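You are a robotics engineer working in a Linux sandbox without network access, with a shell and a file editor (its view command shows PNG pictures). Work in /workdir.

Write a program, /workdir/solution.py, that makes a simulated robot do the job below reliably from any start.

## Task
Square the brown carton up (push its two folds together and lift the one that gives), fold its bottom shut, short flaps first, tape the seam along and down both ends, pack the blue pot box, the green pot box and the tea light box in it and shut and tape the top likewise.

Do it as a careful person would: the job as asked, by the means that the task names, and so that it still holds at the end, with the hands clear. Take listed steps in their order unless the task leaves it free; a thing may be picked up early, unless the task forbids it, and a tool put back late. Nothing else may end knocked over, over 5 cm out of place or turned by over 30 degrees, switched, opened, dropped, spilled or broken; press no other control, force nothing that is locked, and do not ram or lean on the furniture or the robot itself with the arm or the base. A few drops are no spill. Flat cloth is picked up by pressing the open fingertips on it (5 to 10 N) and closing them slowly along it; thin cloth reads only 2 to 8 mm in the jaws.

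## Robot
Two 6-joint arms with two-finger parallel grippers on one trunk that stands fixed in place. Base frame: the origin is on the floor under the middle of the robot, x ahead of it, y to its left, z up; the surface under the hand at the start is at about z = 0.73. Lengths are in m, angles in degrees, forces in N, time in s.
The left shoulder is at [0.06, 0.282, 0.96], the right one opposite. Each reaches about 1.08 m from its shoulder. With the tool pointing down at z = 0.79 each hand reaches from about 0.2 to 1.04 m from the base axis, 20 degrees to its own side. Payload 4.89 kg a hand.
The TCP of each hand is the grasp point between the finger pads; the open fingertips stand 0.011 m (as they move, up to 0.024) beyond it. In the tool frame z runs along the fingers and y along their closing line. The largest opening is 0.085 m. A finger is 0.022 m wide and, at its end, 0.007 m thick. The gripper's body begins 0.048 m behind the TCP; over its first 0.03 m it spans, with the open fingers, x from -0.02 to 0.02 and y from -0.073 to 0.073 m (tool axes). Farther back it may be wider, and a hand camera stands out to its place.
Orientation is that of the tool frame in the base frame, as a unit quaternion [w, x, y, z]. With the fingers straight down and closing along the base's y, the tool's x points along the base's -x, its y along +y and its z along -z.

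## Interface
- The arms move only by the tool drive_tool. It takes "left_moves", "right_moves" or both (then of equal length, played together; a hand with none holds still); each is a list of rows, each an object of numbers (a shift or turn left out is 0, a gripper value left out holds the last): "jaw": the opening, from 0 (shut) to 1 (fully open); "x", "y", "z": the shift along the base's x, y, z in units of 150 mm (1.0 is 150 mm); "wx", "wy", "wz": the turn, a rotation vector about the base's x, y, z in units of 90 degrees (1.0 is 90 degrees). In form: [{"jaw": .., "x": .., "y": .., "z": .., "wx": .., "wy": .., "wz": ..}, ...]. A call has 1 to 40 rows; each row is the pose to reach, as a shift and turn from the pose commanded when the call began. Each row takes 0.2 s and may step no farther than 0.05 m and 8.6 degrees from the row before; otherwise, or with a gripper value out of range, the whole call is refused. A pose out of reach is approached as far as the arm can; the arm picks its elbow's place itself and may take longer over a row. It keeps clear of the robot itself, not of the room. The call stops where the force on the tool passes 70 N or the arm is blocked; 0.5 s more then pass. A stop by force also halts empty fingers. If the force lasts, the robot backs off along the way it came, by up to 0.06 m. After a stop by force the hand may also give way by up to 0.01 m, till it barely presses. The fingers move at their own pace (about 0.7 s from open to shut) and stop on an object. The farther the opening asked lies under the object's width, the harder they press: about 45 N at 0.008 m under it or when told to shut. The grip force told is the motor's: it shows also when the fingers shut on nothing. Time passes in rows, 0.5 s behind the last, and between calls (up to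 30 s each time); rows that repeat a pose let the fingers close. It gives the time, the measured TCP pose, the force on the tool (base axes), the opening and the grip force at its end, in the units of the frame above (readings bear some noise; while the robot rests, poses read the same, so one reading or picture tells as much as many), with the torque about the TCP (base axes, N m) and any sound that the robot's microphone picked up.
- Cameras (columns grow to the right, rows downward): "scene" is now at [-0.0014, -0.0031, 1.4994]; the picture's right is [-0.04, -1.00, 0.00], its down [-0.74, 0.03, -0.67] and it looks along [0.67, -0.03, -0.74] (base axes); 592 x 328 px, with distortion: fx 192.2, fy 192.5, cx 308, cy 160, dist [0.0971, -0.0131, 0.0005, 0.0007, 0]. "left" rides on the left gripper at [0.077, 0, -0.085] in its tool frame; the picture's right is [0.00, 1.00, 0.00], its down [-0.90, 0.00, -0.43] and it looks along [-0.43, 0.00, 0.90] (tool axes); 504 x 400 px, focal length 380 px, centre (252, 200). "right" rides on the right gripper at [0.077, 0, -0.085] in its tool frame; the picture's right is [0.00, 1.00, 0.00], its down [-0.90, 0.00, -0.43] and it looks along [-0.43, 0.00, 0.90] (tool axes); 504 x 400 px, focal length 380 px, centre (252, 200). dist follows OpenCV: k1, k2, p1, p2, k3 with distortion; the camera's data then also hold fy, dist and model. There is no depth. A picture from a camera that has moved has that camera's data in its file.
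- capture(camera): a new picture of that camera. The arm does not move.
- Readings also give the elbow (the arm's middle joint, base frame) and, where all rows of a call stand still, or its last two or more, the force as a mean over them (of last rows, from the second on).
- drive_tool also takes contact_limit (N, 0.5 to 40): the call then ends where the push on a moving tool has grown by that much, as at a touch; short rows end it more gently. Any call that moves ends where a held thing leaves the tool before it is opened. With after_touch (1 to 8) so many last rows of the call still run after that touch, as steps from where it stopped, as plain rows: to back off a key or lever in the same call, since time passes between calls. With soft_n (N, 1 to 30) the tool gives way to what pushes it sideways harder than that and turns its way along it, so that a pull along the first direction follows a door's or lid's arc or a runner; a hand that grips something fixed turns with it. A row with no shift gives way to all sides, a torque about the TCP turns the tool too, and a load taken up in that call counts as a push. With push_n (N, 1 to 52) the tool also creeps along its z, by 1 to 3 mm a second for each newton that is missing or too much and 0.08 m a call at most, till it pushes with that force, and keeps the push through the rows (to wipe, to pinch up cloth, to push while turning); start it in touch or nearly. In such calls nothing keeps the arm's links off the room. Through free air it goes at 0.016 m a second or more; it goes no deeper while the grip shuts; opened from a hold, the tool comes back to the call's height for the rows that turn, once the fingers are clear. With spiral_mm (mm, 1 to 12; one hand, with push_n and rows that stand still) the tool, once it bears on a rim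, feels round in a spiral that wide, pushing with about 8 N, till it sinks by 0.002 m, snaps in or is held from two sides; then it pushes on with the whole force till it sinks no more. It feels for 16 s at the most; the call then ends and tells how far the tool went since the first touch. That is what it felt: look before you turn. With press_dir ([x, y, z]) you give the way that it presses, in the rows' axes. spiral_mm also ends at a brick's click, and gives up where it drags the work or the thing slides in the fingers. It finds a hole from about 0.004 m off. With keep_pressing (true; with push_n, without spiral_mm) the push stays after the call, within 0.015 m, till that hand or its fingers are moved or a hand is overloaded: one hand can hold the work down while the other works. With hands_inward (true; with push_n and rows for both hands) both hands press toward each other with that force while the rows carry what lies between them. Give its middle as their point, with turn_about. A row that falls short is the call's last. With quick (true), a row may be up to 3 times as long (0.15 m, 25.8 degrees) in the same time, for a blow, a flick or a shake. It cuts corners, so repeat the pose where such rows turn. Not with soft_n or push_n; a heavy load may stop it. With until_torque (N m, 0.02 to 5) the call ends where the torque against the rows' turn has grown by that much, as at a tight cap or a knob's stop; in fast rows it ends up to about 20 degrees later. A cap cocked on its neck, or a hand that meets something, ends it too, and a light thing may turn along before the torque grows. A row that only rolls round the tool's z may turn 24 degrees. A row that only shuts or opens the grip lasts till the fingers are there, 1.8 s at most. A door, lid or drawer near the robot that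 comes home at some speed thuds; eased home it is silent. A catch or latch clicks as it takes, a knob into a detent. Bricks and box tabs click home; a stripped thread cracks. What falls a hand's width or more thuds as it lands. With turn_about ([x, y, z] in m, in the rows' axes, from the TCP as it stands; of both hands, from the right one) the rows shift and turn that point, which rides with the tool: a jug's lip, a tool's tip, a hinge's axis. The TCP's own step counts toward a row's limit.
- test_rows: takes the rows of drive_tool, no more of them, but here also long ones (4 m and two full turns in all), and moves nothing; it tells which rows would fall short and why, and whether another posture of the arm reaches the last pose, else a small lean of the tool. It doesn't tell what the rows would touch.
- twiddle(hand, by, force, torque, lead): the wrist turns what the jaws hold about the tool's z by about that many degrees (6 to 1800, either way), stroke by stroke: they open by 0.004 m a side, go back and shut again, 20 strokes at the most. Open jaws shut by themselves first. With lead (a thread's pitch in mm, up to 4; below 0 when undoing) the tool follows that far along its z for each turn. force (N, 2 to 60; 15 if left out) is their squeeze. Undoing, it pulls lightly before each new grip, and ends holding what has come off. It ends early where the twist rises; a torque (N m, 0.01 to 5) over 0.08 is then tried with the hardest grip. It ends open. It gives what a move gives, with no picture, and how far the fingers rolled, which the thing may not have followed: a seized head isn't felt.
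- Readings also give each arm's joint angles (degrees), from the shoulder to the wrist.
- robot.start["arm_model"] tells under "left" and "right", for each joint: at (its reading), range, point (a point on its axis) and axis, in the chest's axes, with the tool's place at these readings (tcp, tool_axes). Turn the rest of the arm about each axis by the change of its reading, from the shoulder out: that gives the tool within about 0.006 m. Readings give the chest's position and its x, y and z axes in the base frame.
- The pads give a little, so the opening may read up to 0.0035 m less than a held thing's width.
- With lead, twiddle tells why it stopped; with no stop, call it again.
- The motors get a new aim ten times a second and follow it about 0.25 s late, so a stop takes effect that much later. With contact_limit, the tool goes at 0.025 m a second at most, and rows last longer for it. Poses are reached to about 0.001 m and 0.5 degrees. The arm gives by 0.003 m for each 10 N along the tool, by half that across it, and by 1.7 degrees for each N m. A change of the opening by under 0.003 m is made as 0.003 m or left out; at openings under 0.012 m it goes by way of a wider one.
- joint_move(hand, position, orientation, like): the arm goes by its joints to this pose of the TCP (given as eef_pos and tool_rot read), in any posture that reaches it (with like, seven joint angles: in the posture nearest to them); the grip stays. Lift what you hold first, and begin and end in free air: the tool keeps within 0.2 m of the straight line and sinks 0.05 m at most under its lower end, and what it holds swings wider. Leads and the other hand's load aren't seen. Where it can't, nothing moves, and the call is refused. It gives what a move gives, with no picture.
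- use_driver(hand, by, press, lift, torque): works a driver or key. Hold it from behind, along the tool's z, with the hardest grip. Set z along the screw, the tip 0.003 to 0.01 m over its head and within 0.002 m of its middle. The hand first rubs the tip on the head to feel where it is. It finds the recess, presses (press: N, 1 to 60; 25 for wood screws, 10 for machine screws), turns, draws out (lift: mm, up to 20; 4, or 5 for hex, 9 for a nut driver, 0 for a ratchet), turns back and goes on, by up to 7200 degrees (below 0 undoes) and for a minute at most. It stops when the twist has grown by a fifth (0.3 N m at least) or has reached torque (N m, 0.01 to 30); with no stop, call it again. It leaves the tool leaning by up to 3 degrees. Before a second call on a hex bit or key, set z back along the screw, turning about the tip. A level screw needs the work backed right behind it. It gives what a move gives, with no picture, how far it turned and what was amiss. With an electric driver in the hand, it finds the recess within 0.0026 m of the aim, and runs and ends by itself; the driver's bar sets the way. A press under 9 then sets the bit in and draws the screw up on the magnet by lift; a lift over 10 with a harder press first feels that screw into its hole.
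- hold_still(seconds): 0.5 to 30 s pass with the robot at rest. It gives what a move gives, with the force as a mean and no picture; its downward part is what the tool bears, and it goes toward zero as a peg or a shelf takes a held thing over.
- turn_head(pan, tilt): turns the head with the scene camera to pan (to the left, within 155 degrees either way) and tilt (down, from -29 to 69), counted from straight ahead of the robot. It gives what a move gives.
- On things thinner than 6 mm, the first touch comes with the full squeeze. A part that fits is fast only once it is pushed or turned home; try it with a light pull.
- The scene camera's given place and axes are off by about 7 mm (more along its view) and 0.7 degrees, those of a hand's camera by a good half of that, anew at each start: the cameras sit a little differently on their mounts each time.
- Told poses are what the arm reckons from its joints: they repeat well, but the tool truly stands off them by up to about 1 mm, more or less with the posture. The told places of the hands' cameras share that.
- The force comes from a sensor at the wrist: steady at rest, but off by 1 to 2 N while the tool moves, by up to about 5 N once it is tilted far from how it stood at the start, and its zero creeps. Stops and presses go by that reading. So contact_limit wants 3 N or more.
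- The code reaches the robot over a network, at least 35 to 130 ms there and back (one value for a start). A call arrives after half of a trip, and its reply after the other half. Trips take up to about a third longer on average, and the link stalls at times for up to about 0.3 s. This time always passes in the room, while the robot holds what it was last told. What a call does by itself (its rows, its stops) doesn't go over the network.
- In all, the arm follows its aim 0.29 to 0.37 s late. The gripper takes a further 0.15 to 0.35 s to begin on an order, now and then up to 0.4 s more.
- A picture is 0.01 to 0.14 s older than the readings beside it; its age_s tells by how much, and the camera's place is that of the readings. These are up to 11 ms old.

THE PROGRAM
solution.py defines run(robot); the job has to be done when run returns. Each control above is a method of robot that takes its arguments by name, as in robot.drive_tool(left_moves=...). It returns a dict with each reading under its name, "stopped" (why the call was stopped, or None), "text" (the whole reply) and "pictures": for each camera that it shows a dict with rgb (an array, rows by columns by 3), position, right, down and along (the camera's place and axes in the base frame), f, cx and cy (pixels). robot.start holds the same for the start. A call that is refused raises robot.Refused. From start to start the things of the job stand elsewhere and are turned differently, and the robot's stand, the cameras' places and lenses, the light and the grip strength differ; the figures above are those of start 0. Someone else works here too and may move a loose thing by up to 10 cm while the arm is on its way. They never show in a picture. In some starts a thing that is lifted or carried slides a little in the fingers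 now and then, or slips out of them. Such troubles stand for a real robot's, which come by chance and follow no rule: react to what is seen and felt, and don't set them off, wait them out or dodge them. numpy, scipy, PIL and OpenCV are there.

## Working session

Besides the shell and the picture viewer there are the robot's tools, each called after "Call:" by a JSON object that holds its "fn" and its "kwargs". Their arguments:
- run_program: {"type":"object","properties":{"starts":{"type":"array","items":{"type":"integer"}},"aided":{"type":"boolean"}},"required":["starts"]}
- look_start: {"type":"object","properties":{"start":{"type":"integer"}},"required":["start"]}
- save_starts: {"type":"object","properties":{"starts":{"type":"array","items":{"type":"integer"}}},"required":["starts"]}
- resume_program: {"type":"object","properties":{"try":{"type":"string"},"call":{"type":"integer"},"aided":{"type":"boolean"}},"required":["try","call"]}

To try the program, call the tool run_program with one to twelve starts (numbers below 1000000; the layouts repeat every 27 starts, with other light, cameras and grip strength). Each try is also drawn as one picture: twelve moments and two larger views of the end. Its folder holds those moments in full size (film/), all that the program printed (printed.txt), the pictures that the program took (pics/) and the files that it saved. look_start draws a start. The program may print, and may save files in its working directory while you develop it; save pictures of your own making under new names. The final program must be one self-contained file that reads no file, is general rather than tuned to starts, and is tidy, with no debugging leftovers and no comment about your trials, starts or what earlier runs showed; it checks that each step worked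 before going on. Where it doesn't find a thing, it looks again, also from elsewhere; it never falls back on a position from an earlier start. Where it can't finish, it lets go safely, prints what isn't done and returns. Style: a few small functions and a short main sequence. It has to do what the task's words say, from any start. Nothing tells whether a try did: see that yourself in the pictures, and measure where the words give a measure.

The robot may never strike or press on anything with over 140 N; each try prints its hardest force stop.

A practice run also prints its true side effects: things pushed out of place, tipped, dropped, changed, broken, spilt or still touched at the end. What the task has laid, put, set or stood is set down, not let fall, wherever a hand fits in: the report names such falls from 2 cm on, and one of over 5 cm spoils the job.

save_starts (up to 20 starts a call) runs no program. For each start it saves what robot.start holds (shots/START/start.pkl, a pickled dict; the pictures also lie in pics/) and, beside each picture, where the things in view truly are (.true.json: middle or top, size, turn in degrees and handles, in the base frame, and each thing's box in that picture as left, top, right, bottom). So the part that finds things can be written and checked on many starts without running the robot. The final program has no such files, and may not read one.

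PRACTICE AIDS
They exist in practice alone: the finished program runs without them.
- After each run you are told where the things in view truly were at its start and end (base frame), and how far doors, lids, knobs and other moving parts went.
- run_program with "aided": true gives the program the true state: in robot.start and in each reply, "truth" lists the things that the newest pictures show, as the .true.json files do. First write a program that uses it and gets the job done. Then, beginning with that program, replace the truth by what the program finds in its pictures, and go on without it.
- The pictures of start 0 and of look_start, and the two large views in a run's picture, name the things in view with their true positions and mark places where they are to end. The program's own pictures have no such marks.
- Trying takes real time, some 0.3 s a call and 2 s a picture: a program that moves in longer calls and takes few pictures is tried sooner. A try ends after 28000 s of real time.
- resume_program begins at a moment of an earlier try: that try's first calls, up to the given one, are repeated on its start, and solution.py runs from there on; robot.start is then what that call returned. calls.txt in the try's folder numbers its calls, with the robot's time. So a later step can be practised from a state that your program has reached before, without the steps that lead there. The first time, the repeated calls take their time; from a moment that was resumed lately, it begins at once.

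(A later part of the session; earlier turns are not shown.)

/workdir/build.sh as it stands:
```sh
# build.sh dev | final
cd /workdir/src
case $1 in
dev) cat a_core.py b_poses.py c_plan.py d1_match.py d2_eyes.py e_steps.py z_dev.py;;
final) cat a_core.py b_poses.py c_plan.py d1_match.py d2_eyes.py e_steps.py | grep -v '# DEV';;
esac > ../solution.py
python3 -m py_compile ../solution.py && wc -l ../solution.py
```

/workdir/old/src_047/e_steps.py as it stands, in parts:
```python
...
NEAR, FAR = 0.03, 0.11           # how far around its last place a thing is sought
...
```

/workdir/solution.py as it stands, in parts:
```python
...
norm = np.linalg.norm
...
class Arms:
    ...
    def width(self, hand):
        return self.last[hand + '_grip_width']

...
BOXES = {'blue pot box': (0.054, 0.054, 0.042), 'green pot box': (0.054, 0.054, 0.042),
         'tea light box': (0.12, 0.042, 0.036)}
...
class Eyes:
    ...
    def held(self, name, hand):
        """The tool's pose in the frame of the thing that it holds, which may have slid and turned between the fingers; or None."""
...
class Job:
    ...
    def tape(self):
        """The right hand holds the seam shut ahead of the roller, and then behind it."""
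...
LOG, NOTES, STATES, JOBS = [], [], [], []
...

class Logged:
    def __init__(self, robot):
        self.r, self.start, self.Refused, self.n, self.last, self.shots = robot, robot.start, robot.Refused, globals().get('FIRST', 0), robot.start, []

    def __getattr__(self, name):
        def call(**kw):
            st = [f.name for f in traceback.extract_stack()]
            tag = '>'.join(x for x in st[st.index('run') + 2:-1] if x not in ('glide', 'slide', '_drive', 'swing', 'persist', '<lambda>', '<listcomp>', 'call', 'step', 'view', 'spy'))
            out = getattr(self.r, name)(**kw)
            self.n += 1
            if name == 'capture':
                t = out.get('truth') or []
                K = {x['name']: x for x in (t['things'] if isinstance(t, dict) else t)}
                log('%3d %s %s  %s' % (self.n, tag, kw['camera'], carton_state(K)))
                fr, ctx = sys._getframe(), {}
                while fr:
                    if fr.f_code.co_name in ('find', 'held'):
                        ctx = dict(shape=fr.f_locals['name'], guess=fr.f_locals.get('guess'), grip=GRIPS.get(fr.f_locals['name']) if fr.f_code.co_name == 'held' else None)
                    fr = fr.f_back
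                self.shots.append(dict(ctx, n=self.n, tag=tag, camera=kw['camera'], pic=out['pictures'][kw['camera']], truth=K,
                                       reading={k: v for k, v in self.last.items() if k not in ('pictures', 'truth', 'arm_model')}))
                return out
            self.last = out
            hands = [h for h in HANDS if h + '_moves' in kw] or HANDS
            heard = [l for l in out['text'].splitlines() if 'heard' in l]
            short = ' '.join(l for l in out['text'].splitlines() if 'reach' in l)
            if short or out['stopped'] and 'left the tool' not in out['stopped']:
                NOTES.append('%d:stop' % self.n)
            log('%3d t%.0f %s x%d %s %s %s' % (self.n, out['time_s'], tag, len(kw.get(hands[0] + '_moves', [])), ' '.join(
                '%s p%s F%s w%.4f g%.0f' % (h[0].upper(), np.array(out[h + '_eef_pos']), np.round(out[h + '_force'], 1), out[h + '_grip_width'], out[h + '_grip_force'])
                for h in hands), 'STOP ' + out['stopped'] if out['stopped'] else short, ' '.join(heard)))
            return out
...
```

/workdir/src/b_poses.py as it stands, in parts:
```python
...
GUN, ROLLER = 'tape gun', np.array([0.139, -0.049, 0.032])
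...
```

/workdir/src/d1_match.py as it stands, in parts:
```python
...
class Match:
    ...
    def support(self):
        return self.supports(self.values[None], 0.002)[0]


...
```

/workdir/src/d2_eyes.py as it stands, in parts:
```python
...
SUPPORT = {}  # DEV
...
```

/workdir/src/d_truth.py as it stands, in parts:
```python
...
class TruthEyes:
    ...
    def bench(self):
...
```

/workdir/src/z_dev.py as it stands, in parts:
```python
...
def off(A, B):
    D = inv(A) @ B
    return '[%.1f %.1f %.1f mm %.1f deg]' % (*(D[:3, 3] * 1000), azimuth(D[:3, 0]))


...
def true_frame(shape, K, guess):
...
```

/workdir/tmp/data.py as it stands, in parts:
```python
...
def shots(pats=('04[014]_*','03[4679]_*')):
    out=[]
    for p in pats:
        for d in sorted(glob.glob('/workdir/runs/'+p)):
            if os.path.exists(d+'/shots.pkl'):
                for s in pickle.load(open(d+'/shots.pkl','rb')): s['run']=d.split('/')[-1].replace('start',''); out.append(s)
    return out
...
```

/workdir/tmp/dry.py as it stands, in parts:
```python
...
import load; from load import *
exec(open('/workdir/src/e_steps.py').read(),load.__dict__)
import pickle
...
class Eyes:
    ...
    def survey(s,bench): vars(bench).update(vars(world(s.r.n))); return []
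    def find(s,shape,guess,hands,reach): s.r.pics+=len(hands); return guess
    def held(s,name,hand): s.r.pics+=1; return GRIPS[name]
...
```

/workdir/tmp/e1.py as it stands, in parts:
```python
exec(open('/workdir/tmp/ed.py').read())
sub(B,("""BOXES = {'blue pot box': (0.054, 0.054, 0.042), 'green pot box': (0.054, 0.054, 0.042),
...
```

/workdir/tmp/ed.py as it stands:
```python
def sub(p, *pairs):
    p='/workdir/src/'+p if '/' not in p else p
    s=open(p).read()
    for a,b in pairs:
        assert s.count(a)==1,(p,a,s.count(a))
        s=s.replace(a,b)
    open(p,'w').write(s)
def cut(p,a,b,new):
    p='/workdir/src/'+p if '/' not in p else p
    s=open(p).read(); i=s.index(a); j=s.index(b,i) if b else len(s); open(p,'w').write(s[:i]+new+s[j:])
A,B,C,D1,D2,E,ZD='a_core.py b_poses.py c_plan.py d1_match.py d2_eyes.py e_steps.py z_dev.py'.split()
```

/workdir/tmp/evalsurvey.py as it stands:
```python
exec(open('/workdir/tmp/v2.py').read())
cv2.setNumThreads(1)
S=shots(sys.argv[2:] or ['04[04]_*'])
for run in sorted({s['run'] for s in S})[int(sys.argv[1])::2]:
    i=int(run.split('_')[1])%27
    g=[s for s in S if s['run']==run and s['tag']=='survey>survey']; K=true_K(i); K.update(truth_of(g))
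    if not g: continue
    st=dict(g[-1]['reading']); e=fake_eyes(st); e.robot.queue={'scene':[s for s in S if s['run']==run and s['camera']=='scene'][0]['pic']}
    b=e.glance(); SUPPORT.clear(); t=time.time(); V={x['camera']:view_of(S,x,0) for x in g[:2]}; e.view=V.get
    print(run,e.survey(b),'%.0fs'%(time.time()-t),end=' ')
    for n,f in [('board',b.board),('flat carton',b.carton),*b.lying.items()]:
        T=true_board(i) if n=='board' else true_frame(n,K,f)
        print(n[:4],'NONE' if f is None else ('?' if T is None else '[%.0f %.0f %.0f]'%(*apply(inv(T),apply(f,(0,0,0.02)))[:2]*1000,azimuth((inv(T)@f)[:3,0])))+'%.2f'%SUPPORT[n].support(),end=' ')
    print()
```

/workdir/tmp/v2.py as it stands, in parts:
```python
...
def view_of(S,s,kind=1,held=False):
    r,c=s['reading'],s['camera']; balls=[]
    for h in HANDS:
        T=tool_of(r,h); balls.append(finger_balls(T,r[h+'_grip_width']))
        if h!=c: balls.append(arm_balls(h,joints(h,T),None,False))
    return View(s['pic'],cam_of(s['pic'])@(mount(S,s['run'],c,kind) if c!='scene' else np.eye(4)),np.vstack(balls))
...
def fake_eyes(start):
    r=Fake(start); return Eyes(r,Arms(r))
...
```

```bash
cd /workdir; export OMP_NUM_THREADS=1 OPENBLAS_NUM_THREADS=1; sed -i 's/def find(s,shape,guess,hands,reach)/def find(s,shape,guess,hands,reach,bench)/' tmp/dry.py; sed -i "s#^exec(open('/workdir/src/e_steps.py').read(),load.__dict__)#load.NEAR,load.FAR=0.03,0.11; exec(open('/workdir/src/e_steps.py').read(),load.__dict__)#" tmp/dry.py
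cat > tmp/t2.py <<'EOF'
exec(open('/workdir/tmp/v2.py').read())
cv2.setNumThreads(1)
S=shots(['047_start115']); s=[x for x in S if x['n']==125][0]; e=fake_eyes(s['reading']); e.view=lambda h:view_of(S,s,0)
t=time.time(); f=e.find(GUN,s['guess'],['left'],FAR,None); print(off(true_frame(GUN,s['truth'],None),f),SUPPORT[GUN].support(),time.time()-t)
EOF
(python3 tmp/dry.py 4 20 > tmp/d.txt 2>&1; python3 tmp/t2.py >> tmp/d.txt 2>&1) & python3 tmp/evalsurvey.py 0 047_start117; sed -i 's/^    print()$/    print({k[:4]:round(float(v),2) for k,v in e.blueness.items()})/' tmp/evalsurvey.py; python3 tmp/evalsurvey.py 0 045_start81; wait; cat tmp/d.txt
```

```text
047_117 [] 37s boar [3 -0 -1]0.55 flat [3 0 -0]0.40 tape [3 5 0]0.65 tea  [2 -0 0]0.69 gree [3 -0 1]0.64 blue [2 1 -1]0.61 
045_81 [] 22s boar [1 1 -0]0.60 flat [1 0 -0]0.33 tape [0 2 -0]0.66 tea  [-2 -1 0]0.70 gree [-2 -2 0]0.66 blue [1 -2 -1]0.62 {'gree': -0.24, 'blue': -0.01}
start 4 calls 331 pics 44 sim 652 s cpu 15 
      tape>start_tape>rot>roll (0.006, 'load-knuckle')
      pack>carry>put_down>travel (0.002, 'right load block7')
start 20 calls 336 pics 44 sim 662 s cpu 20 
      tape>start_tape>rot>roll (0.006, 'load-knuckle')
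      pack>carry>put_down>travel (0.002, 'right load block7')
[-1.4 -1.1 0.0 mm 0.2 deg] 0.6131967798434833 4.095852375030518
```

```bash
cd /workdir; cat > tmp/e2.py <<'EOF'
exec(open('/workdir/tmp/ed.py').read())
sub(ZD,("""            out = getattr(self.r, name)(**kw)
""","""            fake = name == 'drive_tool' and INJECT and JOBS and inject(self, tag, kw)
            out = getattr(self.r, name)(**kw)
            if fake:
                out = dict(self.r.hold_still(seconds=0.8), stopped='row 1 (injected): the held thing left the tool')
                self.n += 1
"""),
("class Logged:",'''INJECT, BUDGET = (), {}


def inject(logged, tag, kw):
    """Practice only: let go of the held thing somewhere on its way, to try the recovery."""
    job = JOBS[0]
    for hand, (name, _) in job.arms.held.items():
        rows = kw.get(hand + '_moves')
        kind = 'box' if name in BOXES and 'pack' in tag else 'taping' if name == GUN and 'rip' in job.arms.sounds and 'snap' not in job.arms.sounds else 'gun' if name == GUN else None
        if not rows or kind not in INJECT:
            continue
        dice = np.random.default_rng(int(logged.start['pictures']['scene']['rgb'].sum()) + len(BUDGET))
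        left = BUDGET.setdefault((kind, name), dice.uniform(*{'box': (0.12, 0.8), 'taping': (0.0, 0.3), 'gun': (0.1, 2.4)}[kind]))
        way = np.cumsum(norm(np.diff([[0, 0, 0]] + [[r['x'], r['y'], r['z']] for r in rows], axis=0), axis=1)) * 0.15
        BUDGET[kind, name] -= way[-1]
        if way[-1] > left >= 0:
            k = min(len(rows), int(np.searchsorted(way, left)) + 2)
            for key in [key for key in kw if key.endswith('_moves')]:
                kw[key] = [dict(r) for r in kw[key][:k]]
            for r in kw[hand + '_moves'][-2:]:
                r['jaw'] = min(1, (job.arms.width(hand) + 0.02) / 0.085)
            kw.pop('contact_limit', None)
            NOTES.append('%d:INJ %s' % (logged.n + 1, name[:4]))
            return True


class Logged:'''))
EOF
python3 tmp/e2.py; bash build.sh dev; python3 -c "import solution"
```

```text
1649 ../solution.py
```

Call:
{"fn": "run_program", "kwargs": {"starts": [126,127,128,129,130,131,132,133,134,115,117], "aided": true}}

```text
start 126: the program ran to its end; ended at 798 s after 364 calls; force stops 0; side effects: none; picture: runs/048_start126/film.png
truly, at the start (base frame, m): brown carton middle [0.667, 0.184, 0.744], turned -135.0 degrees; blue pot box middle [0.436, -0.062, 0.763], turned 141.0 degrees; brown carton inside top [0.636, 0.216, 0.815], turned -135.0 degrees; green pot box middle [0.415, -0.212, 0.763], turned -34.0 degrees; tea light box middle [0.323, -0.022, 0.76], turned -26.0 degrees; carton leaflet middle [0.827, -0.212, 0.863], turned -132.0 degrees; red tape gun middle [0.839, 0.343, 0.771], turned -50.0 degrees; brown carton left bottom flap middle [0.631, 0.264, 0.75], turned to 0.0 degrees (shut 90.0, open 0.0); brown carton left wall middle [0.689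, 0.206, 0.75], turned to 2.0 degrees (shut 90.0, open 0.0); brown carton front bottom flap middle [0.606, 0.246, 0.744], turned to 0.0 degrees (shut 90.0, open 0.0); brown carton back top flap middle [0.629, 0.025, 0.753], turned to 0.0 degrees (shut 90.0, open 0.0); brown carton left top flap middle [0.747, 0.147, 0.75], turned to 0.0 degrees (shut 90.0, open 0.0); brown carton front top flap middle [0.728, 0.123, 0.744], turned to 0.0 degrees (shut 90.0, open 0.0); packing board middle [0.625, 0.128, 0.736], turned -135.0 degrees; brown carton back wall middle [0.568, 0.086, 0.753], turned to 178.0 degrees (shut 90.0, open 0.0); brown carton back bottom flap middle [0.507, 0.147, 0.753], turned to 0.0 degrees (shut 90.0, open 0.0)
truly, at the end (base frame, m): brown carton middle [0.598, 0.052, 0.794], turned -134.0 degrees; brown carton back top flap middle [0.518, 0.125, 0.844], turned to 91.0 degrees (shut 90.0, open 0.0); brown carton back wall middle [0.493, 0.15, 0.794], turned to 91.4 degrees (shut 90.0, open 0.0); brown carton left top flap middle [0.593, 0.149, 0.834], turned to 101.5 degrees (shut 90.0, open 0.0); brown carton left wall middle [0.616, 0.174, 0.794], turned to 88.6 degrees (shut 90.0, open 0.0); brown carton front top flap middle [0.572, 0.077, 0.844], turned to 90.9 degrees (shut 90.0, open 0.0)
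truly, parts that move: brown carton left bottom flap turns from 90 (shut) to 0 (open) degrees: 0 at the start, 0 to 172 on the way, 98 at the end; brown carton left wall turns from 90 (shut) to 0 (open) degrees: 2 at the start, 2 to 135 on the way, 88.6 at the end; brown carton front bottom flap turns from 90 (shut) to 0 (open) degrees: 0 at the start, 0 to 91 on the way, 90.3 at the end; brown carton back top flap turns from 90 (shut) to 0 (open) degrees: 0 at the start, -99.4 to 91.1 on the way, 91 at the end; brown carton left top flap turns from 90 (shut) to 0 (open) degrees: 0 at the start, 0 to 172 on the way, 101.5 at the end; brown carton front top flap turns from 90 (shut) to 0 (open) degrees: 0 at the start, -97.6 to 90.9 on the way, 90.9 at the end; brown carton back wall turns from 90 (shut) to 0 (open) degrees: 178 at the start, 45 to 178 on the way, 91.4 at the end; brown carton back bottom flap turns from 90 (shut) to 0 (open) degrees: 0 at the start, 0 to 90.8 on the way, 90.3 at the end

start 127: the program ran to its end; ended at 225 s after 104 calls; force stops 0; side effects: none; picture: runs/048_start127/film.png
truly, at the start (base frame, m): brown carton middle [0.66, 0.179, 0.744], turned -124.0 degrees; blue pot box middle [0.55, -0.119, 0.763], turned 21.0 degrees; brown carton inside top [0.623, 0.204, 0.815], turned -124.0 degrees; green pot box middle [0.358, -0.199, 0.763], turned -37.0 degrees; tea light box middle [0.388, -0.046, 0.76], turned 23.0 degrees; brown carton left bottom flap middle [0.609, 0.25, 0.75], turned to 0.0 degrees (shut 90.0, open 0.0); brown carton front bottom flap middle [0.589, 0.228, 0.744], turned to 0.0 degrees (shut 90.0, open 0.0); brown carton left wall middle [0.677, 0.204, 0.75], turned to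 2.0 degrees (shut 90.0, open 0.0); brown carton back bottom flap middle [0.51, 0.112, 0.753], turned to 0.0 degrees (shut 90.0, open 0.0); brown carton right bottom flap middle [0.496, 0.085, 0.746], turned to -0.0 degrees (shut 90.0, open 0.0); brown carton right top flap middle [0.632, -0.008, 0.746], turned to -0.0 degrees (shut 90.0, open 0.0); brown carton back wall middle [0.581, 0.064, 0.753], turned to 178.0 degrees (shut 90.0, open 0.0); brown carton back top flap middle [0.652, 0.015, 0.753], turned to 0.0 degrees (shut 90.0, open 0.0); brown carton right wall middle [0.564, 0.039, 0.746], turned to 2.0 degrees (shut 90.0, open 0.0); brown carton left top flap middle [0.745, 0.157, 0.75], turned to 0.0 degrees (shut 90.0, open 0.0); brown carton front top flap middle [0.731, 0.13, 0.744], turned to 0.0 degrees (shut 90.0, open 0.0)
truly, at the end (base frame, m): blue pot box middle [0.505, -0.16, 0.763], turned -43.0 degrees; green pot box middle [0.358, -0.199, 0.763], turned -37.0 degrees; tea light box middle [0.393, -0.084, 0.76], turned 137.0 degrees
truly, parts that move: brown carton left bottom flap turns from 90 (shut) to 0 (open) degrees: 0 at the start, 0 to 0 on the way, 0 at the end; brown carton front bottom flap turns from 90 (shut) to 0 (open) degrees: 0 at the start, 0 to 0 on the way, 0 at the end; brown carton left wall turns from 90 (shut) to 0 (open) degrees: 2 at the start, 2 to 135 on the way, 135 at the end; brown carton back bottom flap turns from 90 (shut) to 0 (open) degrees: 0 at the start, 0 to 0 on the way, 0 at the end; brown carton right bottom flap turns from 90 (shut) to 0 (open) degrees: -0 at the start, -0 to -0 on the way, -0 at the end; brown carton right top flap turns from 90 (shut) to 0 (open) degrees: -0 at the start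, -0 to -0 on the way, -0 at the end; brown carton back wall turns from 90 (shut) to 0 (open) degrees: 178 at the start, 45 to 178 on the way, 45 at the end; brown carton back top flap turns from 90 (shut) to 0 (open) degrees: 0 at the start, 0 to 0 on the way, 0 at the end
Stopped: nothing was felt where something should be. Not done: square the carton up, fold the short flaps of the bottom, fold the long flaps of the bottom, tape the seam of the bottom, turn the carton over, spread the long flaps, pack the blue pot box, pack the green pot box, pack the tea light box, fold the short flaps of the top, fold the long flaps of the top, tape the seam of the top, take the hands away.
14:the blue pot box is not where it should be; 99:nothing was felt where something should be; 100:stop

start 128: the program ran to its end; ended at 858 s after 387 calls; force stops 0; side effects: none; picture: runs/048_start128/film.png
truly, at the start (base frame, m): brown carton middle [0.69, 0.111, 0.744], turned -134.0 degrees; blue pot box middle [0.58, -0.181, 0.763], turned -159.0 degrees; brown carton inside top [0.658, 0.142, 0.815], turned -134.0 degrees; green pot box middle [0.305, -0.129, 0.763], turned 59.0 degrees; tea light box middle [0.359, -0.011, 0.76], turned 13.0 degrees; brown carton left bottom flap middle [0.652, 0.19, 0.75], turned to 0.0 degrees (shut 90.0, open 0.0); brown carton front bottom flap middle [0.629, 0.171, 0.744], turned to 0.0 degrees (shut 90.0, open 0.0); brown carton back bottom flap middle [0.531, 0.071, 0.753], turned to 0.0 degrees (shut 90.0, open 0.0); brown carton left wall middle [0.711, 0.132, 0.75], turned to 2.0 degrees (shut 90.0, open 0.0); brown carton right bottom flap middle [0.512, 0.047, 0.746], turned to -0.0 degrees (shut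 90.0, open 0.0); packing board middle [0.649, 0.054, 0.736], turned -134.0 degrees; brown carton back wall middle [0.593, 0.011, 0.753], turned to 178.0 degrees (shut 90.0, open 0.0); brown carton left top flap middle [0.77, 0.075, 0.75], turned to 0.0 degrees (shut 90.0, open 0.0); brown carton right wall middle [0.571, -0.011, 0.746], turned to 2.0 degrees (shut 90.0, open 0.0); red tape gun middle [0.86, 0.272, 0.771], turned -49.0 degrees; brown carton front top flap middle [0.752, 0.051, 0.744], turned to 0.0 degrees (shut 90.0, open 0.0)
truly, at the end (base frame, m): brown carton middle [0.63, 0.035, 0.794], turned -133.0 degrees; brown carton back top flap middle [0.548, 0.105, 0.845], turned to 90.7 degrees (shut 90.0, open 0.0); brown carton back wall middle [0.522, 0.13, 0.794], turned to 92.0 degrees (shut 90.0, open 0.0); brown carton left top flap middle [0.622, 0.131, 0.835], turned to 100.7 degrees (shut 90.0, open 0.0); brown carton left wall middle [0.645, 0.157, 0.794], turned to 88.0 degrees (shut 90.0, open 0.0)
truly, parts that move: brown carton left bottom flap turns from 90 (shut) to 0 (open) degrees: 0 at the start, 0 to 172 on the way, 98.5 at the end; brown carton front bottom flap turns from 90 (shut) to 0 (open) degrees: 0 at the start, 0 to 90.8 on the way, 90.2 at the end; brown carton back bottom flap turns from 90 (shut) to 0 (open) degrees: 0 at the start, 0 to 90.7 on the way, 90.1 at the end; brown carton left wall turns from 90 (shut) to 0 (open) degrees: 2 at the start, 2 to 135 on the way, 88 at the end; brown carton right bottom flap turns from 90 (shut) to 0 (open) degrees: -0 at the start, -0 to 172 on the way, 97.4 at the end; brown carton back wall turns from 90 (shut) to 0 (open) degrees: 178 at the start, 45 to 178 on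 the way, 92 at the end; brown carton left top flap turns from 90 (shut) to 0 (open) degrees: 0 at the start, 0 to 172 on the way, 100.7 at the end; brown carton right wall turns from 90 (shut) to 0 (open) degrees: 2 at the start, 2 to 135 on the way, 88 at the end

start 129: the program ran to its end; ended at 877 s after 393 calls; force stops 0; side effects: none; picture: runs/048_start129/film.png
truly, at the start (base frame, m): brown carton middle [0.674, 0.106, 0.744], turned -138.0 degrees; blue pot box middle [0.384, -0.045, 0.763], turned 28.0 degrees; brown carton inside top [0.644, 0.138, 0.815], turned -138.0 degrees; green pot box middle [0.436, -0.111, 0.763], turned 17.0 degrees; tea light box middle [0.344, -0.201, 0.76], turned 132.0 degrees; red tape gun middle [0.853, 0.257, 0.771], turned -53.0 degrees; brown carton left bottom flap middle [0.641, 0.187, 0.75], turned to 0.0 degrees (shut 90.0, open 0.0); brown carton front bottom flap middle [0.616, 0.169, 0.744], turned to 0.0 degrees (shut 90.0, open 0.0); brown carton left wall middle [0.697, 0.126, 0.75], turned to 2.0 degrees (shut 90.0, open 0.0); brown carton right top flap middle [0.604, -0.07, 0.746], turned to -0.0 degrees (shut 90.0, open 0.0); brown carton left top flap middle [0.752, 0.065, 0.75], turned to 0.0 degrees (shut 90.0, open 0.0); carton leaflet middle [0.781, -0.233, 0.863], turned -137.0 degrees; brown carton back top flap middle [0.629, -0.053, 0.753], turned to 0.0 degrees (shut 90.0, open 0.0); brown carton right wall middle [0.549, -0.009, 0.746], turned to 2.0 degrees (shut 90.0, open 0.0); brown carton front top flap middle [0.733, 0.042, 0.744], turned to 0.0 degrees (shut 90.0, open 0.0); brown carton back wall middle [0.571, 0.011, 0.753], turned to 178.0 degrees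 (shut 90.0, open 0.0)
truly, at the end (base frame, m): brown carton middle [0.64, 0.0, 0.794], turned -136.0 degrees; brown carton back wall middle [0.538, 0.101, 0.794], turned to 91.6 degrees (shut 90.0, open 0.0); brown carton back top flap middle [0.562, 0.075, 0.844], turned to 90.9 degrees (shut 90.0, open 0.0)
truly, parts that move: brown carton left bottom flap turns from 90 (shut) to 0 (open) degrees: 0 at the start, 0 to 172 on the way, 98.7 at the end; brown carton front bottom flap turns from 90 (shut) to 0 (open) degrees: 0 at the start, 0 to 90.9 on the way, 90.2 at the end; brown carton left wall turns from 90 (shut) to 0 (open) degrees: 2 at the start, 2 to 135 on the way, 88.4 at the end; brown carton right top flap turns from 90 (shut) to 0 (open) degrees: -0 at the start, -0 to 172 on the way, 102.2 at the end; brown carton left top flap turns from 90 (shut) to 0 (open) degrees: 0 at the start, 0 to 172 on the way, 101.5 at the end; brown carton back top flap turns from 90 (shut) to 0 (open) degrees: 0 at the start, -97.9 to 90.9 on the way, 90.9 at the end; brown carton right wall turns from 90 (shut) to 0 (open) degrees: 2 at the start, 2 to 135 on the way, 88.4 at the end; brown carton front top flap turns from 90 (shut) to 0 (open) degrees: 0 at the start, -98.4 to 90.9 on the way, 90.8 at the end

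start 130: the program ran to its end; ended at 862 s after 391 calls; force stops 0; side effects: none; picture: runs/048_start130/film.png
truly, at the start (base frame, m): brown carton middle [0.738, 0.24, 0.744], turned -138.0 degrees; blue pot box middle [0.584, -0.091, 0.763], turned -5.0 degrees; brown carton inside top [0.708, 0.272, 0.815], turned -138.0 degrees; green pot box middle [0.479, -0.159, 0.763], turned 146.0 degrees; tea light box middle [0.499, 0.033, 0.76], turned -118.0 degrees; brown carton left bottom flap middle [0.705, 0.321, 0.75], turned to 0.0 degrees (shut 90.0, open 0.0); brown carton front bottom flap middle [0.68, 0.303, 0.744], turned to 0.0 degrees (shut 90.0, open 0.0); brown carton left wall middle [0.761, 0.26, 0.75], turned to 2.0 degrees (shut 90.0, open 0.0); brown carton back bottom flap middle [0.577, 0.209, 0.753], turned to 0.0 degrees (shut 90.0, open 0.0); packing board middle [0.693, 0.185, 0.736], turned -138.0 degrees; red tape gun middle [0.917, 0.39, 0.771], turned -53.0 degrees; brown carton left top flap middle [0.816, 0.199, 0.75], turned to 0.0 degrees (shut 90.0, open 0.0); brown carton front top flap middle [0.797, 0.176, 0.744], turned to 0.0 degrees (shut 90.0, open 0.0); brown carton back wall middle [0.635, 0.145, 0.753], turned to 178.0 degrees (shut 90.0, open 0.0); brown carton right bottom flap middle [0.557, 0.186, 0.746], turned to -0.0 degrees (shut 90.0, open 0.0); brown carton right top flap middle [0.668, 0.064, 0.746], turned to -0.0 degrees (shut 90.0, open 0.0)
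truly, at the end (base frame, m): brown carton middle [0.562, 0.063, 0.794], turned -136.0 degrees; brown carton back top flap middle [0.485, 0.139, 0.844], turned to 91.0 degrees (shut 90.0, open 0.0); brown carton left top flap middle [0.56, 0.16, 0.835], turned to 100.7 degrees (shut 90.0, open 0.0); brown carton back wall middle [0.46, 0.164, 0.794], turned to 91.4 degrees (shut 90.0, open 0.0); brown carton left wall middle [0.584, 0.185, 0.794], turned to 88.6 degrees (shut 90.0, open 0.0); brown carton front top flap middle [0.537, 0.089, 0.845], turned to 90.8 degrees (shut 90.0, open 0.0); brown carton back bottom flap middle [0.485, 0.139, 0.744], turned to 90.3 degrees (shut 90.0, open 0.0); brown carton right top flap middle [0.462, 0.067, 0.833], turned to 103.9 degrees (shut 90.0, open 0.0)
truly, parts that move: brown carton left bottom flap turns from 90 (shut) to 0 (open) degrees: 0 at the start, 0 to 172 on the way, 98.1 at the end; brown carton front bottom flap turns from 90 (shut) to 0 (open) degrees: 0 at the start, 0 to 91.1 on the way, 90.3 at the end; brown carton left wall turns from 90 (shut) to 0 (open) degrees: 2 at the start, 2 to 135 on the way, 88.6 at the end; brown carton back bottom flap turns from 90 (shut) to 0 (open) degrees: 0 at the start, 0 to 90.8 on the way, 90.3 at the end; brown carton left top flap turns from 90 (shut) to 0 (open) degrees: 0 at the start, 0 to 172 on the way, 100.7 at the end; brown carton front top flap turns from 90 (shut) to 0 (open) degrees: 0 at the start, -98.9 to 90.8 on the way, 90.8 at the end; brown carton back wall turns from 90 (shut) to 0 (open) degrees: 178 at the start, 45 to 178 on the way, 91.4 at the end; brown carton right bottom flap turns from 90 (shut) to 0 (open) degrees: -0 at the start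, -0 to 172 on the way, 98.2 at the end

start 131: the program ran to its end; ended at 832 s after 382 calls; force stops 0; side effects: none; picture: runs/048_start131/film.png
truly, at the start (base frame, m): blue pot box middle [0.492, -0.185, 0.763], turned -61.0 degrees; brown carton inside top [0.641, 0.142, 0.815], turned -137.0 degrees; green pot box middle [0.368, 0.008, 0.763], turned 175.0 degrees; tea light box middle [0.302, -0.138, 0.76], turned -23.0 degrees; carton leaflet middle [0.837, -0.268, 0.863], turned -145.0 degrees; brown carton left bottom flap middle [0.637, 0.19, 0.75], turned to 0.0 degrees (shut 90.0, open 0.0); brown carton right top flap middle [0.605, -0.067, 0.746], turned to -0.0 degrees (shut 90.0, open 0.0); brown carton back top flap middle [0.629, -0.049, 0.753], turned to 0.0 degrees (shut 90.0, open 0.0); brown carton front bottom flap middle [0.612, 0.173, 0.744], turned to 0.0 degrees (shut 90.0, open 0.0); red tape gun middle [0.847, 0.264, 0.771], turned -52.0 degrees; brown carton left wall middle [0.694, 0.131, 0.75], turned to 2.0 degrees (shut 90.0, open 0.0); brown carton back wall middle [0.57, 0.014, 0.753], turned to 178.0 degrees (shut 90.0, open 0.0); brown carton front top flap middle [0.731, 0.047, 0.744], turned to 0.0 degrees (shut 90.0, open 0.0); packing board middle [0.628, 0.054, 0.736], turned -137.0 degrees; brown carton back bottom flap middle [0.511, 0.076, 0.753], turned to 0.0 degrees (shut 90.0, open 0.0); brown carton left top flap middle [0.75, 0.071, 0.75], turned to 0.0 degrees (shut 90.0, open 0.0)
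truly, at the end (base frame, m): brown carton middle [0.645, 0.003, 0.794], turned -136.0 degrees; brown carton back wall middle [0.542, 0.103, 0.794], turned to 91.9 degrees (shut 90.0, open 0.0); brown carton back top flap middle [0.567, 0.078, 0.845], turned to 90.8 degrees (shut 90.0, open 0.0)
truly, parts that move: brown carton left bottom flap turns from 90 (shut) to 0 (open) degrees: 0 at the start, 0 to 172 on the way, 97.9 at the end; brown carton right top flap turns from 90 (shut) to 0 (open) degrees: -0 at the start, -0 to 172 on the way, 101.8 at the end; brown carton back top flap turns from 90 (shut) to 0 (open) degrees: 0 at the start, -98 to 90.8 on the way, 90.8 at the end; brown carton front bottom flap turns from 90 (shut) to 0 (open) degrees: 0 at the start, 0 to 90.7 on the way, 90.1 at the end; brown carton left wall turns from 90 (shut) to 0 (open) degrees: 2 at the start, 2 to 135 on the way, 88.1 at the end; brown carton back wall turns from 90 (shut) to 0 (open) degrees: 178 at the start, 45 to 178 on the way, 91.9 at the end; brown carton front top flap turns from 90 (shut) to 0 (open) degrees: 0 at the start, -98.6 to 90.7 on the way, 90.7 at the end; brown carton back bottom flap turns from 90 (shut) to 0 (open) degrees: 0 at the start, 0 to 90.7 on the way, 90.1 at the end

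start 132: the program ran to its end; ended at 855 s after 379 calls; force stops 0; side effects: none; picture: runs/048_start132/film.png
truly, at the start (base frame, m): blue pot box middle [0.559, -0.21, 0.763], turned 29.0 degrees; brown carton inside top [0.669, 0.168, 0.815], turned -134.0 degrees; green pot box middle [0.48, -0.256, 0.763], turned 129.0 degrees; tea light box middle [0.354, -0.014, 0.76], turned 61.0 degrees; brown carton left bottom flap middle [0.662, 0.216, 0.75], turned to 0.0 degrees (shut 90.0, open 0.0); brown carton front bottom flap middle [0.639, 0.197, 0.744], turned to 0.0 degrees (shut 90.0, open 0.0); brown carton right top flap middle [0.642, -0.043, 0.746], turned to -0.0 degrees (shut 90.0, open 0.0); brown carton back bottom flap middle [0.542, 0.096, 0.753], turned to 0.0 degrees (shut 90.0, open 0.0); brown carton back top flap middle [0.666, -0.024, 0.753], turned to 0.0 degrees (shut 90.0, open 0.0); brown carton right wall middle [0.583, 0.014, 0.746], turned to 2.0 degrees (shut 90.0, open 0.0); brown carton left wall middle [0.722, 0.158, 0.75], turned to 2.0 degrees (shut 90.0, open 0.0); brown carton back wall middle [0.604, 0.036, 0.753], turned to 178.0 degrees (shut 90.0, open 0.0); brown carton right bottom flap middle [0.524, 0.071, 0.746], turned to -0.0 degrees (shut 90.0, open 0.0); carton leaflet middle [0.824, -0.227, 0.863], turned -147.0 degrees; packing board middle [0.66, 0.079, 0.736], turned -134.0 degrees; brown carton left top flap middle [0.781, 0.101, 0.75], turned to 0.0 degrees (shut 90.0, open 0.0)
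truly, at the end (base frame, m): brown carton middle [0.619, 0.056, 0.794], turned -131.0 degrees; brown carton back top flap middle [0.534, 0.122, 0.845], turned to 90.6 degrees (shut 90.0, open 0.0); brown carton left top flap middle [0.608, 0.15, 0.835], turned to 100.6 degrees (shut 90.0, open 0.0); brown carton back wall middle [0.507, 0.146, 0.794], turned to 92.5 degrees (shut 90.0, open 0.0); brown carton left wall middle [0.63, 0.178, 0.794], turned to 87.5 degrees (shut 90.0, open 0.0); brown carton front top flap middle [0.592, 0.079, 0.845], turned to 90.6 degrees (shut 90.0, open 0.0)
truly, parts that move: brown carton left bottom flap turns from 90 (shut) to 0 (open) degrees: 0 at the start, 0 to 172 on the way, 100 at the end; brown carton front bottom flap turns from 90 (shut) to 0 (open) degrees: 0 at the start, 0 to 90.7 on the way, 90.1 at the end; brown carton right top flap turns from 90 (shut) to 0 (open) degrees: -0 at the start, -0 to 172 on the way, 101 at the end; brown carton back bottom flap turns from 90 (shut) to 0 (open) degrees: 0 at the start, 0 to 90.6 on the way, 90 at the end; brown carton back top flap turns from 90 (shut) to 0 (open) degrees: 0 at the start, -100.7 to 90.7 on the way, 90.6 at the end; brown carton right wall turns from 90 (shut) to 0 (open) degrees: 2 at the start, 2 to 135 on the way, 87.5 at the end; brown carton left wall turns from 90 (shut) to 0 (open) degrees: 2 at the start, 2 to 135 on the way, 87.5 at the end; brown carton back wall turns from 90 (shut) to 0 (open) degrees: 178 at the start, 45 to 178 on the way, 92.5 at the end
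346:the tape gun is not where it should be

start 133: the program ran to its end; ended at 114 s after 49 calls; force stops 0; side effects: none; picture: runs/048_start133/film.png
truly, at the start (base frame, m): brown carton middle [0.665, 0.193, 0.744], turned -55.0 degrees; blue pot box middle [0.616, -0.172, 0.763], turned -37.0 degrees; brown carton inside top [0.628, 0.167, 0.815], turned -55.0 degrees; green pot box middle [0.485, -0.296, 0.763], turned 164.0 degrees; tea light box middle [0.44, -0.141, 0.76], turned -78.0 degrees; brown carton left wall middle [0.648, 0.217, 0.75], turned to 2.0 degrees (shut 90.0, open 0.0); brown carton left top flap middle [0.715, 0.264, 0.75], turned to 0.0 degrees (shut 90.0, open 0.0); brown carton left bottom flap middle [0.58, 0.17, 0.75], turned to 0.0 degrees (shut 90.0, open 0.0); brown carton front top flap middle [0.736, 0.242, 0.744], turned to 0.0 degrees (shut 90.0, open 0.0); brown carton front bottom flap middle [0.594, 0.143, 0.744], turned to 0.0 degrees (shut 90.0, open 0.0); brown carton back bottom flap middle [0.674, 0.028, 0.753], turned to 0.0 degrees (shut 90.0, open 0.0); brown carton right bottom flap middle [0.694, 0.006, 0.746], turned to -0.0 degrees (shut 90.0, open 0.0); carton leaflet middle [0.851, -0.187, 0.863], turned -140.0 degrees; packing board middle [0.667, 0.074, 0.736], turned -135.0 degrees; brown carton back wall middle [0.745, 0.078, 0.753], turned to 178.0 degrees (shut 90.0, open 0.0); brown carton back top flap middle [0.815, 0.127, 0.753], turned to 0.0 degrees (shut 90.0, open 0.0)
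truly, at the end (base frame, m): brown carton middle [0.622, 0.117, 0.845], turned -57.0 degrees; blue pot box middle [0.616, -0.172, 0.763], turned -37.0 degrees; brown carton inside top [0.623, 0.032, 0.846], turned -57.0 degrees; green pot box middle [0.485, -0.296, 0.763], turned 164.0 degrees; tea light box middle [0.44, -0.141, 0.76], turned -78.0 degrees; brown carton front top flap middle [0.694, 0.164, 0.845], turned to 0.0 degrees (shut 90.0, open 0.0); brown carton front bottom flap middle [0.549, 0.07, 0.845], turned to 0.0 degrees (shut 90.0, open 0.0)
truly, parts that move: brown carton left wall turns from 90 (shut) to 0 (open) degrees: 2 at the start, 2 to 135 on the way, 130 at the end; brown carton left top flap turns from 90 (shut) to 0 (open) degrees: 0 at the start, 0 to 0 on the way, 0 at the end; brown carton left bottom flap turns from 90 (shut) to 0 (open) degrees: 0 at the start, 0 to 1 on the way, 1 at the end; brown carton front top flap turns from 90 (shut) to 0 (open) degrees: 0 at the start, 0 to 0 on the way, 0 at the end; brown carton front bottom flap turns from 90 (shut) to 0 (open) degrees: 0 at the start, 0 to 0 on the way, 0 at the end; brown carton back bottom flap turns from 90 (shut) to 0 (open) degrees: 0 at the start, 0 to 2.7 on the way, 1.4 at the end; brown carton right bottom flap turns from 90 (shut) to 0 (open) degrees: -0 at the start, -0 to -0 on the way, -0 at the end; brown carton back wall turns from 90 (shut) to 0 (open) degrees: 178 at the start, 45 to 178 on the way, 50 at the end
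Stopped: nothing was felt where something should be. Not done: square the carton up, fold the short flaps of the bottom, fold the long flaps of the bottom, tape the seam of the bottom, turn the carton over, spread the long flaps, pack the blue pot box, pack the green pot box, pack the tea light box, fold the short flaps of the top, fold the long flaps of the top, tape the seam of the top, take the hands away.
10:the flat carton is not where it should be; 17:the flat carton is not where it should be; 45:nothing was felt where something should be

start 134: the program ran to its end; ended at 830 s after 381 calls; force stops 0; side effects: none; picture: runs/048_start134/film.png
truly, at the start (base frame, m): blue pot box middle [0.563, -0.302, 0.763], turned 72.0 degrees; brown carton inside top [0.729, 0.124, 0.815], turned -146.0 degrees; green pot box middle [0.484, -0.05, 0.763], turned -107.0 degrees; tea light box middle [0.419, -0.199, 0.76], turned -81.0 degrees; brown carton left bottom flap middle [0.732, 0.172, 0.75], turned to 0.0 degrees (shut 90.0, open 0.0); brown carton front bottom flap middle [0.705, 0.158, 0.744], turned to 0.0 degrees (shut 90.0, open 0.0); brown carton back bottom flap middle [0.589, 0.079, 0.753], turned to 0.0 degrees (shut 90.0, open 0.0); brown carton left wall middle [0.779, 0.104, 0.75], turned to 2.0 degrees (shut 90.0, open 0.0); brown carton back wall middle [0.638, 0.008, 0.753], turned to 178.0 degrees (shut 90.0, open 0.0); packing board middle [0.708, 0.033, 0.736], turned -135.0 degrees; brown carton right wall middle [0.613, -0.009, 0.746], turned to 2.0 degrees (shut 90.0, open 0.0); brown carton left top flap middle [0.825, 0.036, 0.75], turned to 0.0 degrees (shut 90.0, open 0.0); brown carton front top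 flap middle [0.802, 0.016, 0.744], turned to 0.0 degrees (shut 90.0, open 0.0); brown carton right top flap middle [0.66, -0.077, 0.746], turned to -0.0 degrees (shut 90.0, open 0.0); carton leaflet middle [0.871, -0.259, 0.863], turned -141.0 degrees; red tape gun middle [0.92, 0.251, 0.771], turned -50.0 degrees
truly, at the end (base frame, m): brown carton middle [0.653, -0.001, 0.794], turned -132.0 degrees; brown carton back wall middle [0.544, 0.093, 0.794], turned to 91.7 degrees (shut 90.0, open 0.0); brown carton back top flap middle [0.571, 0.069, 0.845], turned to 90.8 degrees (shut 90.0, open 0.0)
truly, parts that move: brown carton left bottom flap turns from 90 (shut) to 0 (open) degrees: 0 at the start, 0 to 172 on the way, 97.4 at the end; brown carton front bottom flap turns from 90 (shut) to 0 (open) degrees: 0 at the start, 0 to 90.9 on the way, 90.2 at the end; brown carton back bottom flap turns from 90 (shut) to 0 (open) degrees: 0 at the start, 0 to 90.8 on the way, 90.3 at the end; brown carton left wall turns from 90 (shut) to 0 (open) degrees: 2 at the start, 2 to 135 on the way, 88.3 at the end; brown carton back wall turns from 90 (shut) to 0 (open) degrees: 178 at the start, 45 to 178 on the way, 91.7 at the end; brown carton right wall turns from 90 (shut) to 0 (open) degrees: 2 at the start, 2 to 135 on the way, 88.3 at the end; brown carton left top flap turns from 90 (shut) to 0 (open) degrees: 0 at the start, 0 to 172 on the way, 100.6 at the end; brown carton front top flap turns from 90 (shut) to 0 (open) degrees: 0 at the start, -98.4 to 90.8 on the way, 90.8 at the end

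start 115: the program ran to its end; ended at 860 s after 390 calls; force stops 0; side effects: none; picture: runs/048_start115/film.png
truly, at the start (base frame, m): blue pot box middle [0.423, -0.204, 0.763], turned -179.0 degrees; brown carton inside top [0.671, 0.179, 0.815], turned -154.0 degrees; green pot box middle [0.416, -0.078, 0.763], turned -149.0 degrees; tea light box middle [0.334, -0.032, 0.76], turned 22.0 degrees; brown carton right top flap middle [0.574, -0.009, 0.746], turned to -0.0 degrees (shut 90.0, open 0.0); brown carton back top flap middle [0.603, 0.0, 0.753], turned to 0.0 degrees (shut 90.0, open 0.0); brown carton back bottom flap middle [0.527, 0.155, 0.753], turned to 0.0 degrees (shut 90.0, open 0.0); brown carton front bottom flap middle [0.653, 0.217, 0.744], turned to 0.0 degrees (shut 90.0, open 0.0); brown carton left bottom flap middle [0.681, 0.227, 0.75], turned to 0.0 degrees (shut 90.0, open 0.0); brown carton right wall middle [0.538, 0.065, 0.746], turned to 2.0 degrees (shut 90.0, open 0.0); brown carton back wall middle [0.565, 0.078, 0.753], turned to 178.0 degrees (shut 90.0, open 0.0); carton leaflet middle [0.826, -0.121, 0.863], turned -137.0 degrees; brown carton left wall middle [0.718, 0.153, 0.75], turned to 2.0 degrees (shut 90.0, open 0.0); packing board middle [0.642, 0.118, 0.736], turned -134.0 degrees; brown carton front top flap middle [0.729, 0.062, 0.744], turned to 0.0 degrees (shut 90.0, open 0.0); brown carton left top flap middle [0.754, 0.079, 0.75], turned to 0.0 degrees (shut 90.0, open 0.0)
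truly, at the end (base frame, m): brown carton middle [0.598, 0.069, 0.794], turned -134.0 degrees; brown carton back top flap middle [0.516, 0.14, 0.845], turned to 90.1 degrees (shut 90.0, open 0.0); brown carton left top flap middle [0.592, 0.165, 0.834], turned to 100.8 degrees (shut 90.0, open 0.0); brown carton back wall middle [0.491, 0.165, 0.794], turned to 92.2 degrees (shut 90.0, open 0.0); brown carton left wall middle [0.615, 0.191, 0.794], turned to 87.8 degrees (shut 90.0, open 0.0); brown carton front top flap middle [0.572, 0.094, 0.845], turned to 90.1 degrees (shut 90.0, open 0.0); brown carton right top flap middle [0.497, 0.07, 0.835], turned to 100.4 degrees (shut 90.0, open 0.0); brown carton back bottom flap middle [0.516, 0.14, 0.744], turned to 90.0 degrees (shut 90.0, open 0.0)
truly, parts that move: brown carton right top flap turns from 90 (shut) to 0 (open) degrees: -0 at the start, -0 to 172 on the way, 100.4 at the end; brown carton back top flap turns from 90 (shut) to 0 (open) degrees: 0 at the start, -100 to 90.7 on the way, 90.1 at the end; brown carton back bottom flap turns from 90 (shut) to 0 (open) degrees: 0 at the start, 0 to 90.6 on the way, 90 at the end; brown carton front bottom flap turns from 90 (shut) to 0 (open) degrees: 0 at the start, 0 to 90.8 on the way, 90 at the end; brown carton left bottom flap turns from 90 (shut) to 0 (open) degrees: 0 at the start, 0 to 172 on the way, 96.3 at the end; brown carton right wall turns from 90 (shut) to 0 (open) degrees: 2 at the start, 2 to 135 on the way, 87.8 at the end; brown carton back wall turns from 90 (shut) to 0 (open) degrees: 178 at the start, 45 to 178 on the way, 92.2 at the end; brown carton left wall turns from 90 (shut) to 0 (open) degrees: 2 at the start, 2 to 135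 on the way, 87.8 at the end
191:the blue pot box is not where it should be; 248:the tea light box is not where it should be; 312:the tape gun is not where it should be

start 117: the program ran to its end; ended at 882 s after 402 calls; force stops 0; side effects: none; picture: runs/048_start117/film.png
truly, at the start (base frame, m): blue pot box middle [0.523, -0.052, 0.763], turned 35.0 degrees; brown carton inside top [0.67, 0.242, 0.815], turned -134.0 degrees; green pot box middle [0.61, -0.097, 0.763], turned 66.0 degrees; tea light box middle [0.461, -0.005, 0.76], turned -141.0 degrees; brown carton right top flap middle [0.642, 0.032, 0.746], turned to -0.0 degrees (shut 90.0, open 0.0); brown carton front bottom flap middle [0.64, 0.272, 0.744], turned to 0.0 degrees (shut 90.0, open 0.0); brown carton left bottom flap middle [0.664, 0.29, 0.75], turned to 0.0 degrees (shut 90.0, open 0.0); brown carton back bottom flap middle [0.542, 0.172, 0.753], turned to 0.0 degrees (shut 90.0, open 0.0); brown carton back top flap middle [0.666, 0.051, 0.753], turned to 0.0 degrees (shut 90.0, open 0.0); brown carton right wall middle [0.583, 0.09, 0.746], turned to 2.0 degrees (shut 90.0, open 0.0); brown carton back wall middle [0.604, 0.111, 0.753], turned to 178.0 degrees (shut 90.0, open 0.0); brown carton left wall middle [0.723, 0.233, 0.75], turned to 2.0 degrees (shut 90.0, open 0.0); packing board middle [0.66, 0.154, 0.736], turned -134.0 degrees; carton leaflet middle [0.899, -0.079, 0.863], turned -124.0 degrees
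truly, at the end (base frame, m): brown carton middle [0.589, 0.072, 0.794], turned -133.0 degrees; brown carton back top flap middle [0.505, 0.141, 0.845], turned to 90.6 degrees (shut 90.0, open 0.0); brown carton left top flap middle [0.58, 0.167, 0.834], turned to 100.7 degrees (shut 90.0, open 0.0); brown carton back wall middle [0.479, 0.165, 0.794], turned to 92.6 degrees (shut 90.0, open 0.0); brown carton left wall middle [0.603, 0.194, 0.794], turned to 87.4 degrees (shut 90.0, open 0.0); brown carton front top flap middle [0.562, 0.097, 0.845], turned to 90.6 degrees (shut 90.0, open 0.0); brown carton right top flap middle [0.487, 0.07, 0.834], turned to 101.2 degrees (shut 90.0, open 0.0)
truly, parts that move: brown carton right top flap turns from 90 (shut) to 0 (open) degrees: -0 at the start, -0 to 172 on the way, 101.2 at the end; brown carton front bottom flap turns from 90 (shut) to 0 (open) degrees: 0 at the start, 0 to 90.6 on the way, 90 at the end; brown carton left bottom flap turns from 90 (shut) to 0 (open) degrees: 0 at the start, 0 to 172 on the way, 92.1 at the end; brown carton back bottom flap turns from 90 (shut) to 0 (open) degrees: 0 at the start, 0 to 90.7 on the way, 90.1 at the end; brown carton back top flap turns from 90 (shut) to 0 (open) degrees: 0 at the start, -99.4 to 90.7 on the way, 90.6 at the end; brown carton right wall turns from 90 (shut) to 0 (open) degrees: 2 at the start, 2 to 135 on the way, 87.4 at the end; brown carton back wall turns from 90 (shut) to 0 (open) degrees: 178 at the start, 45 to 178 on the way, 92.6 at the end; brown carton left wall turns from 90 (shut) to 0 (open) degrees: 2 at the start, 2 to 135 on the way, 87.4 at the end
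```

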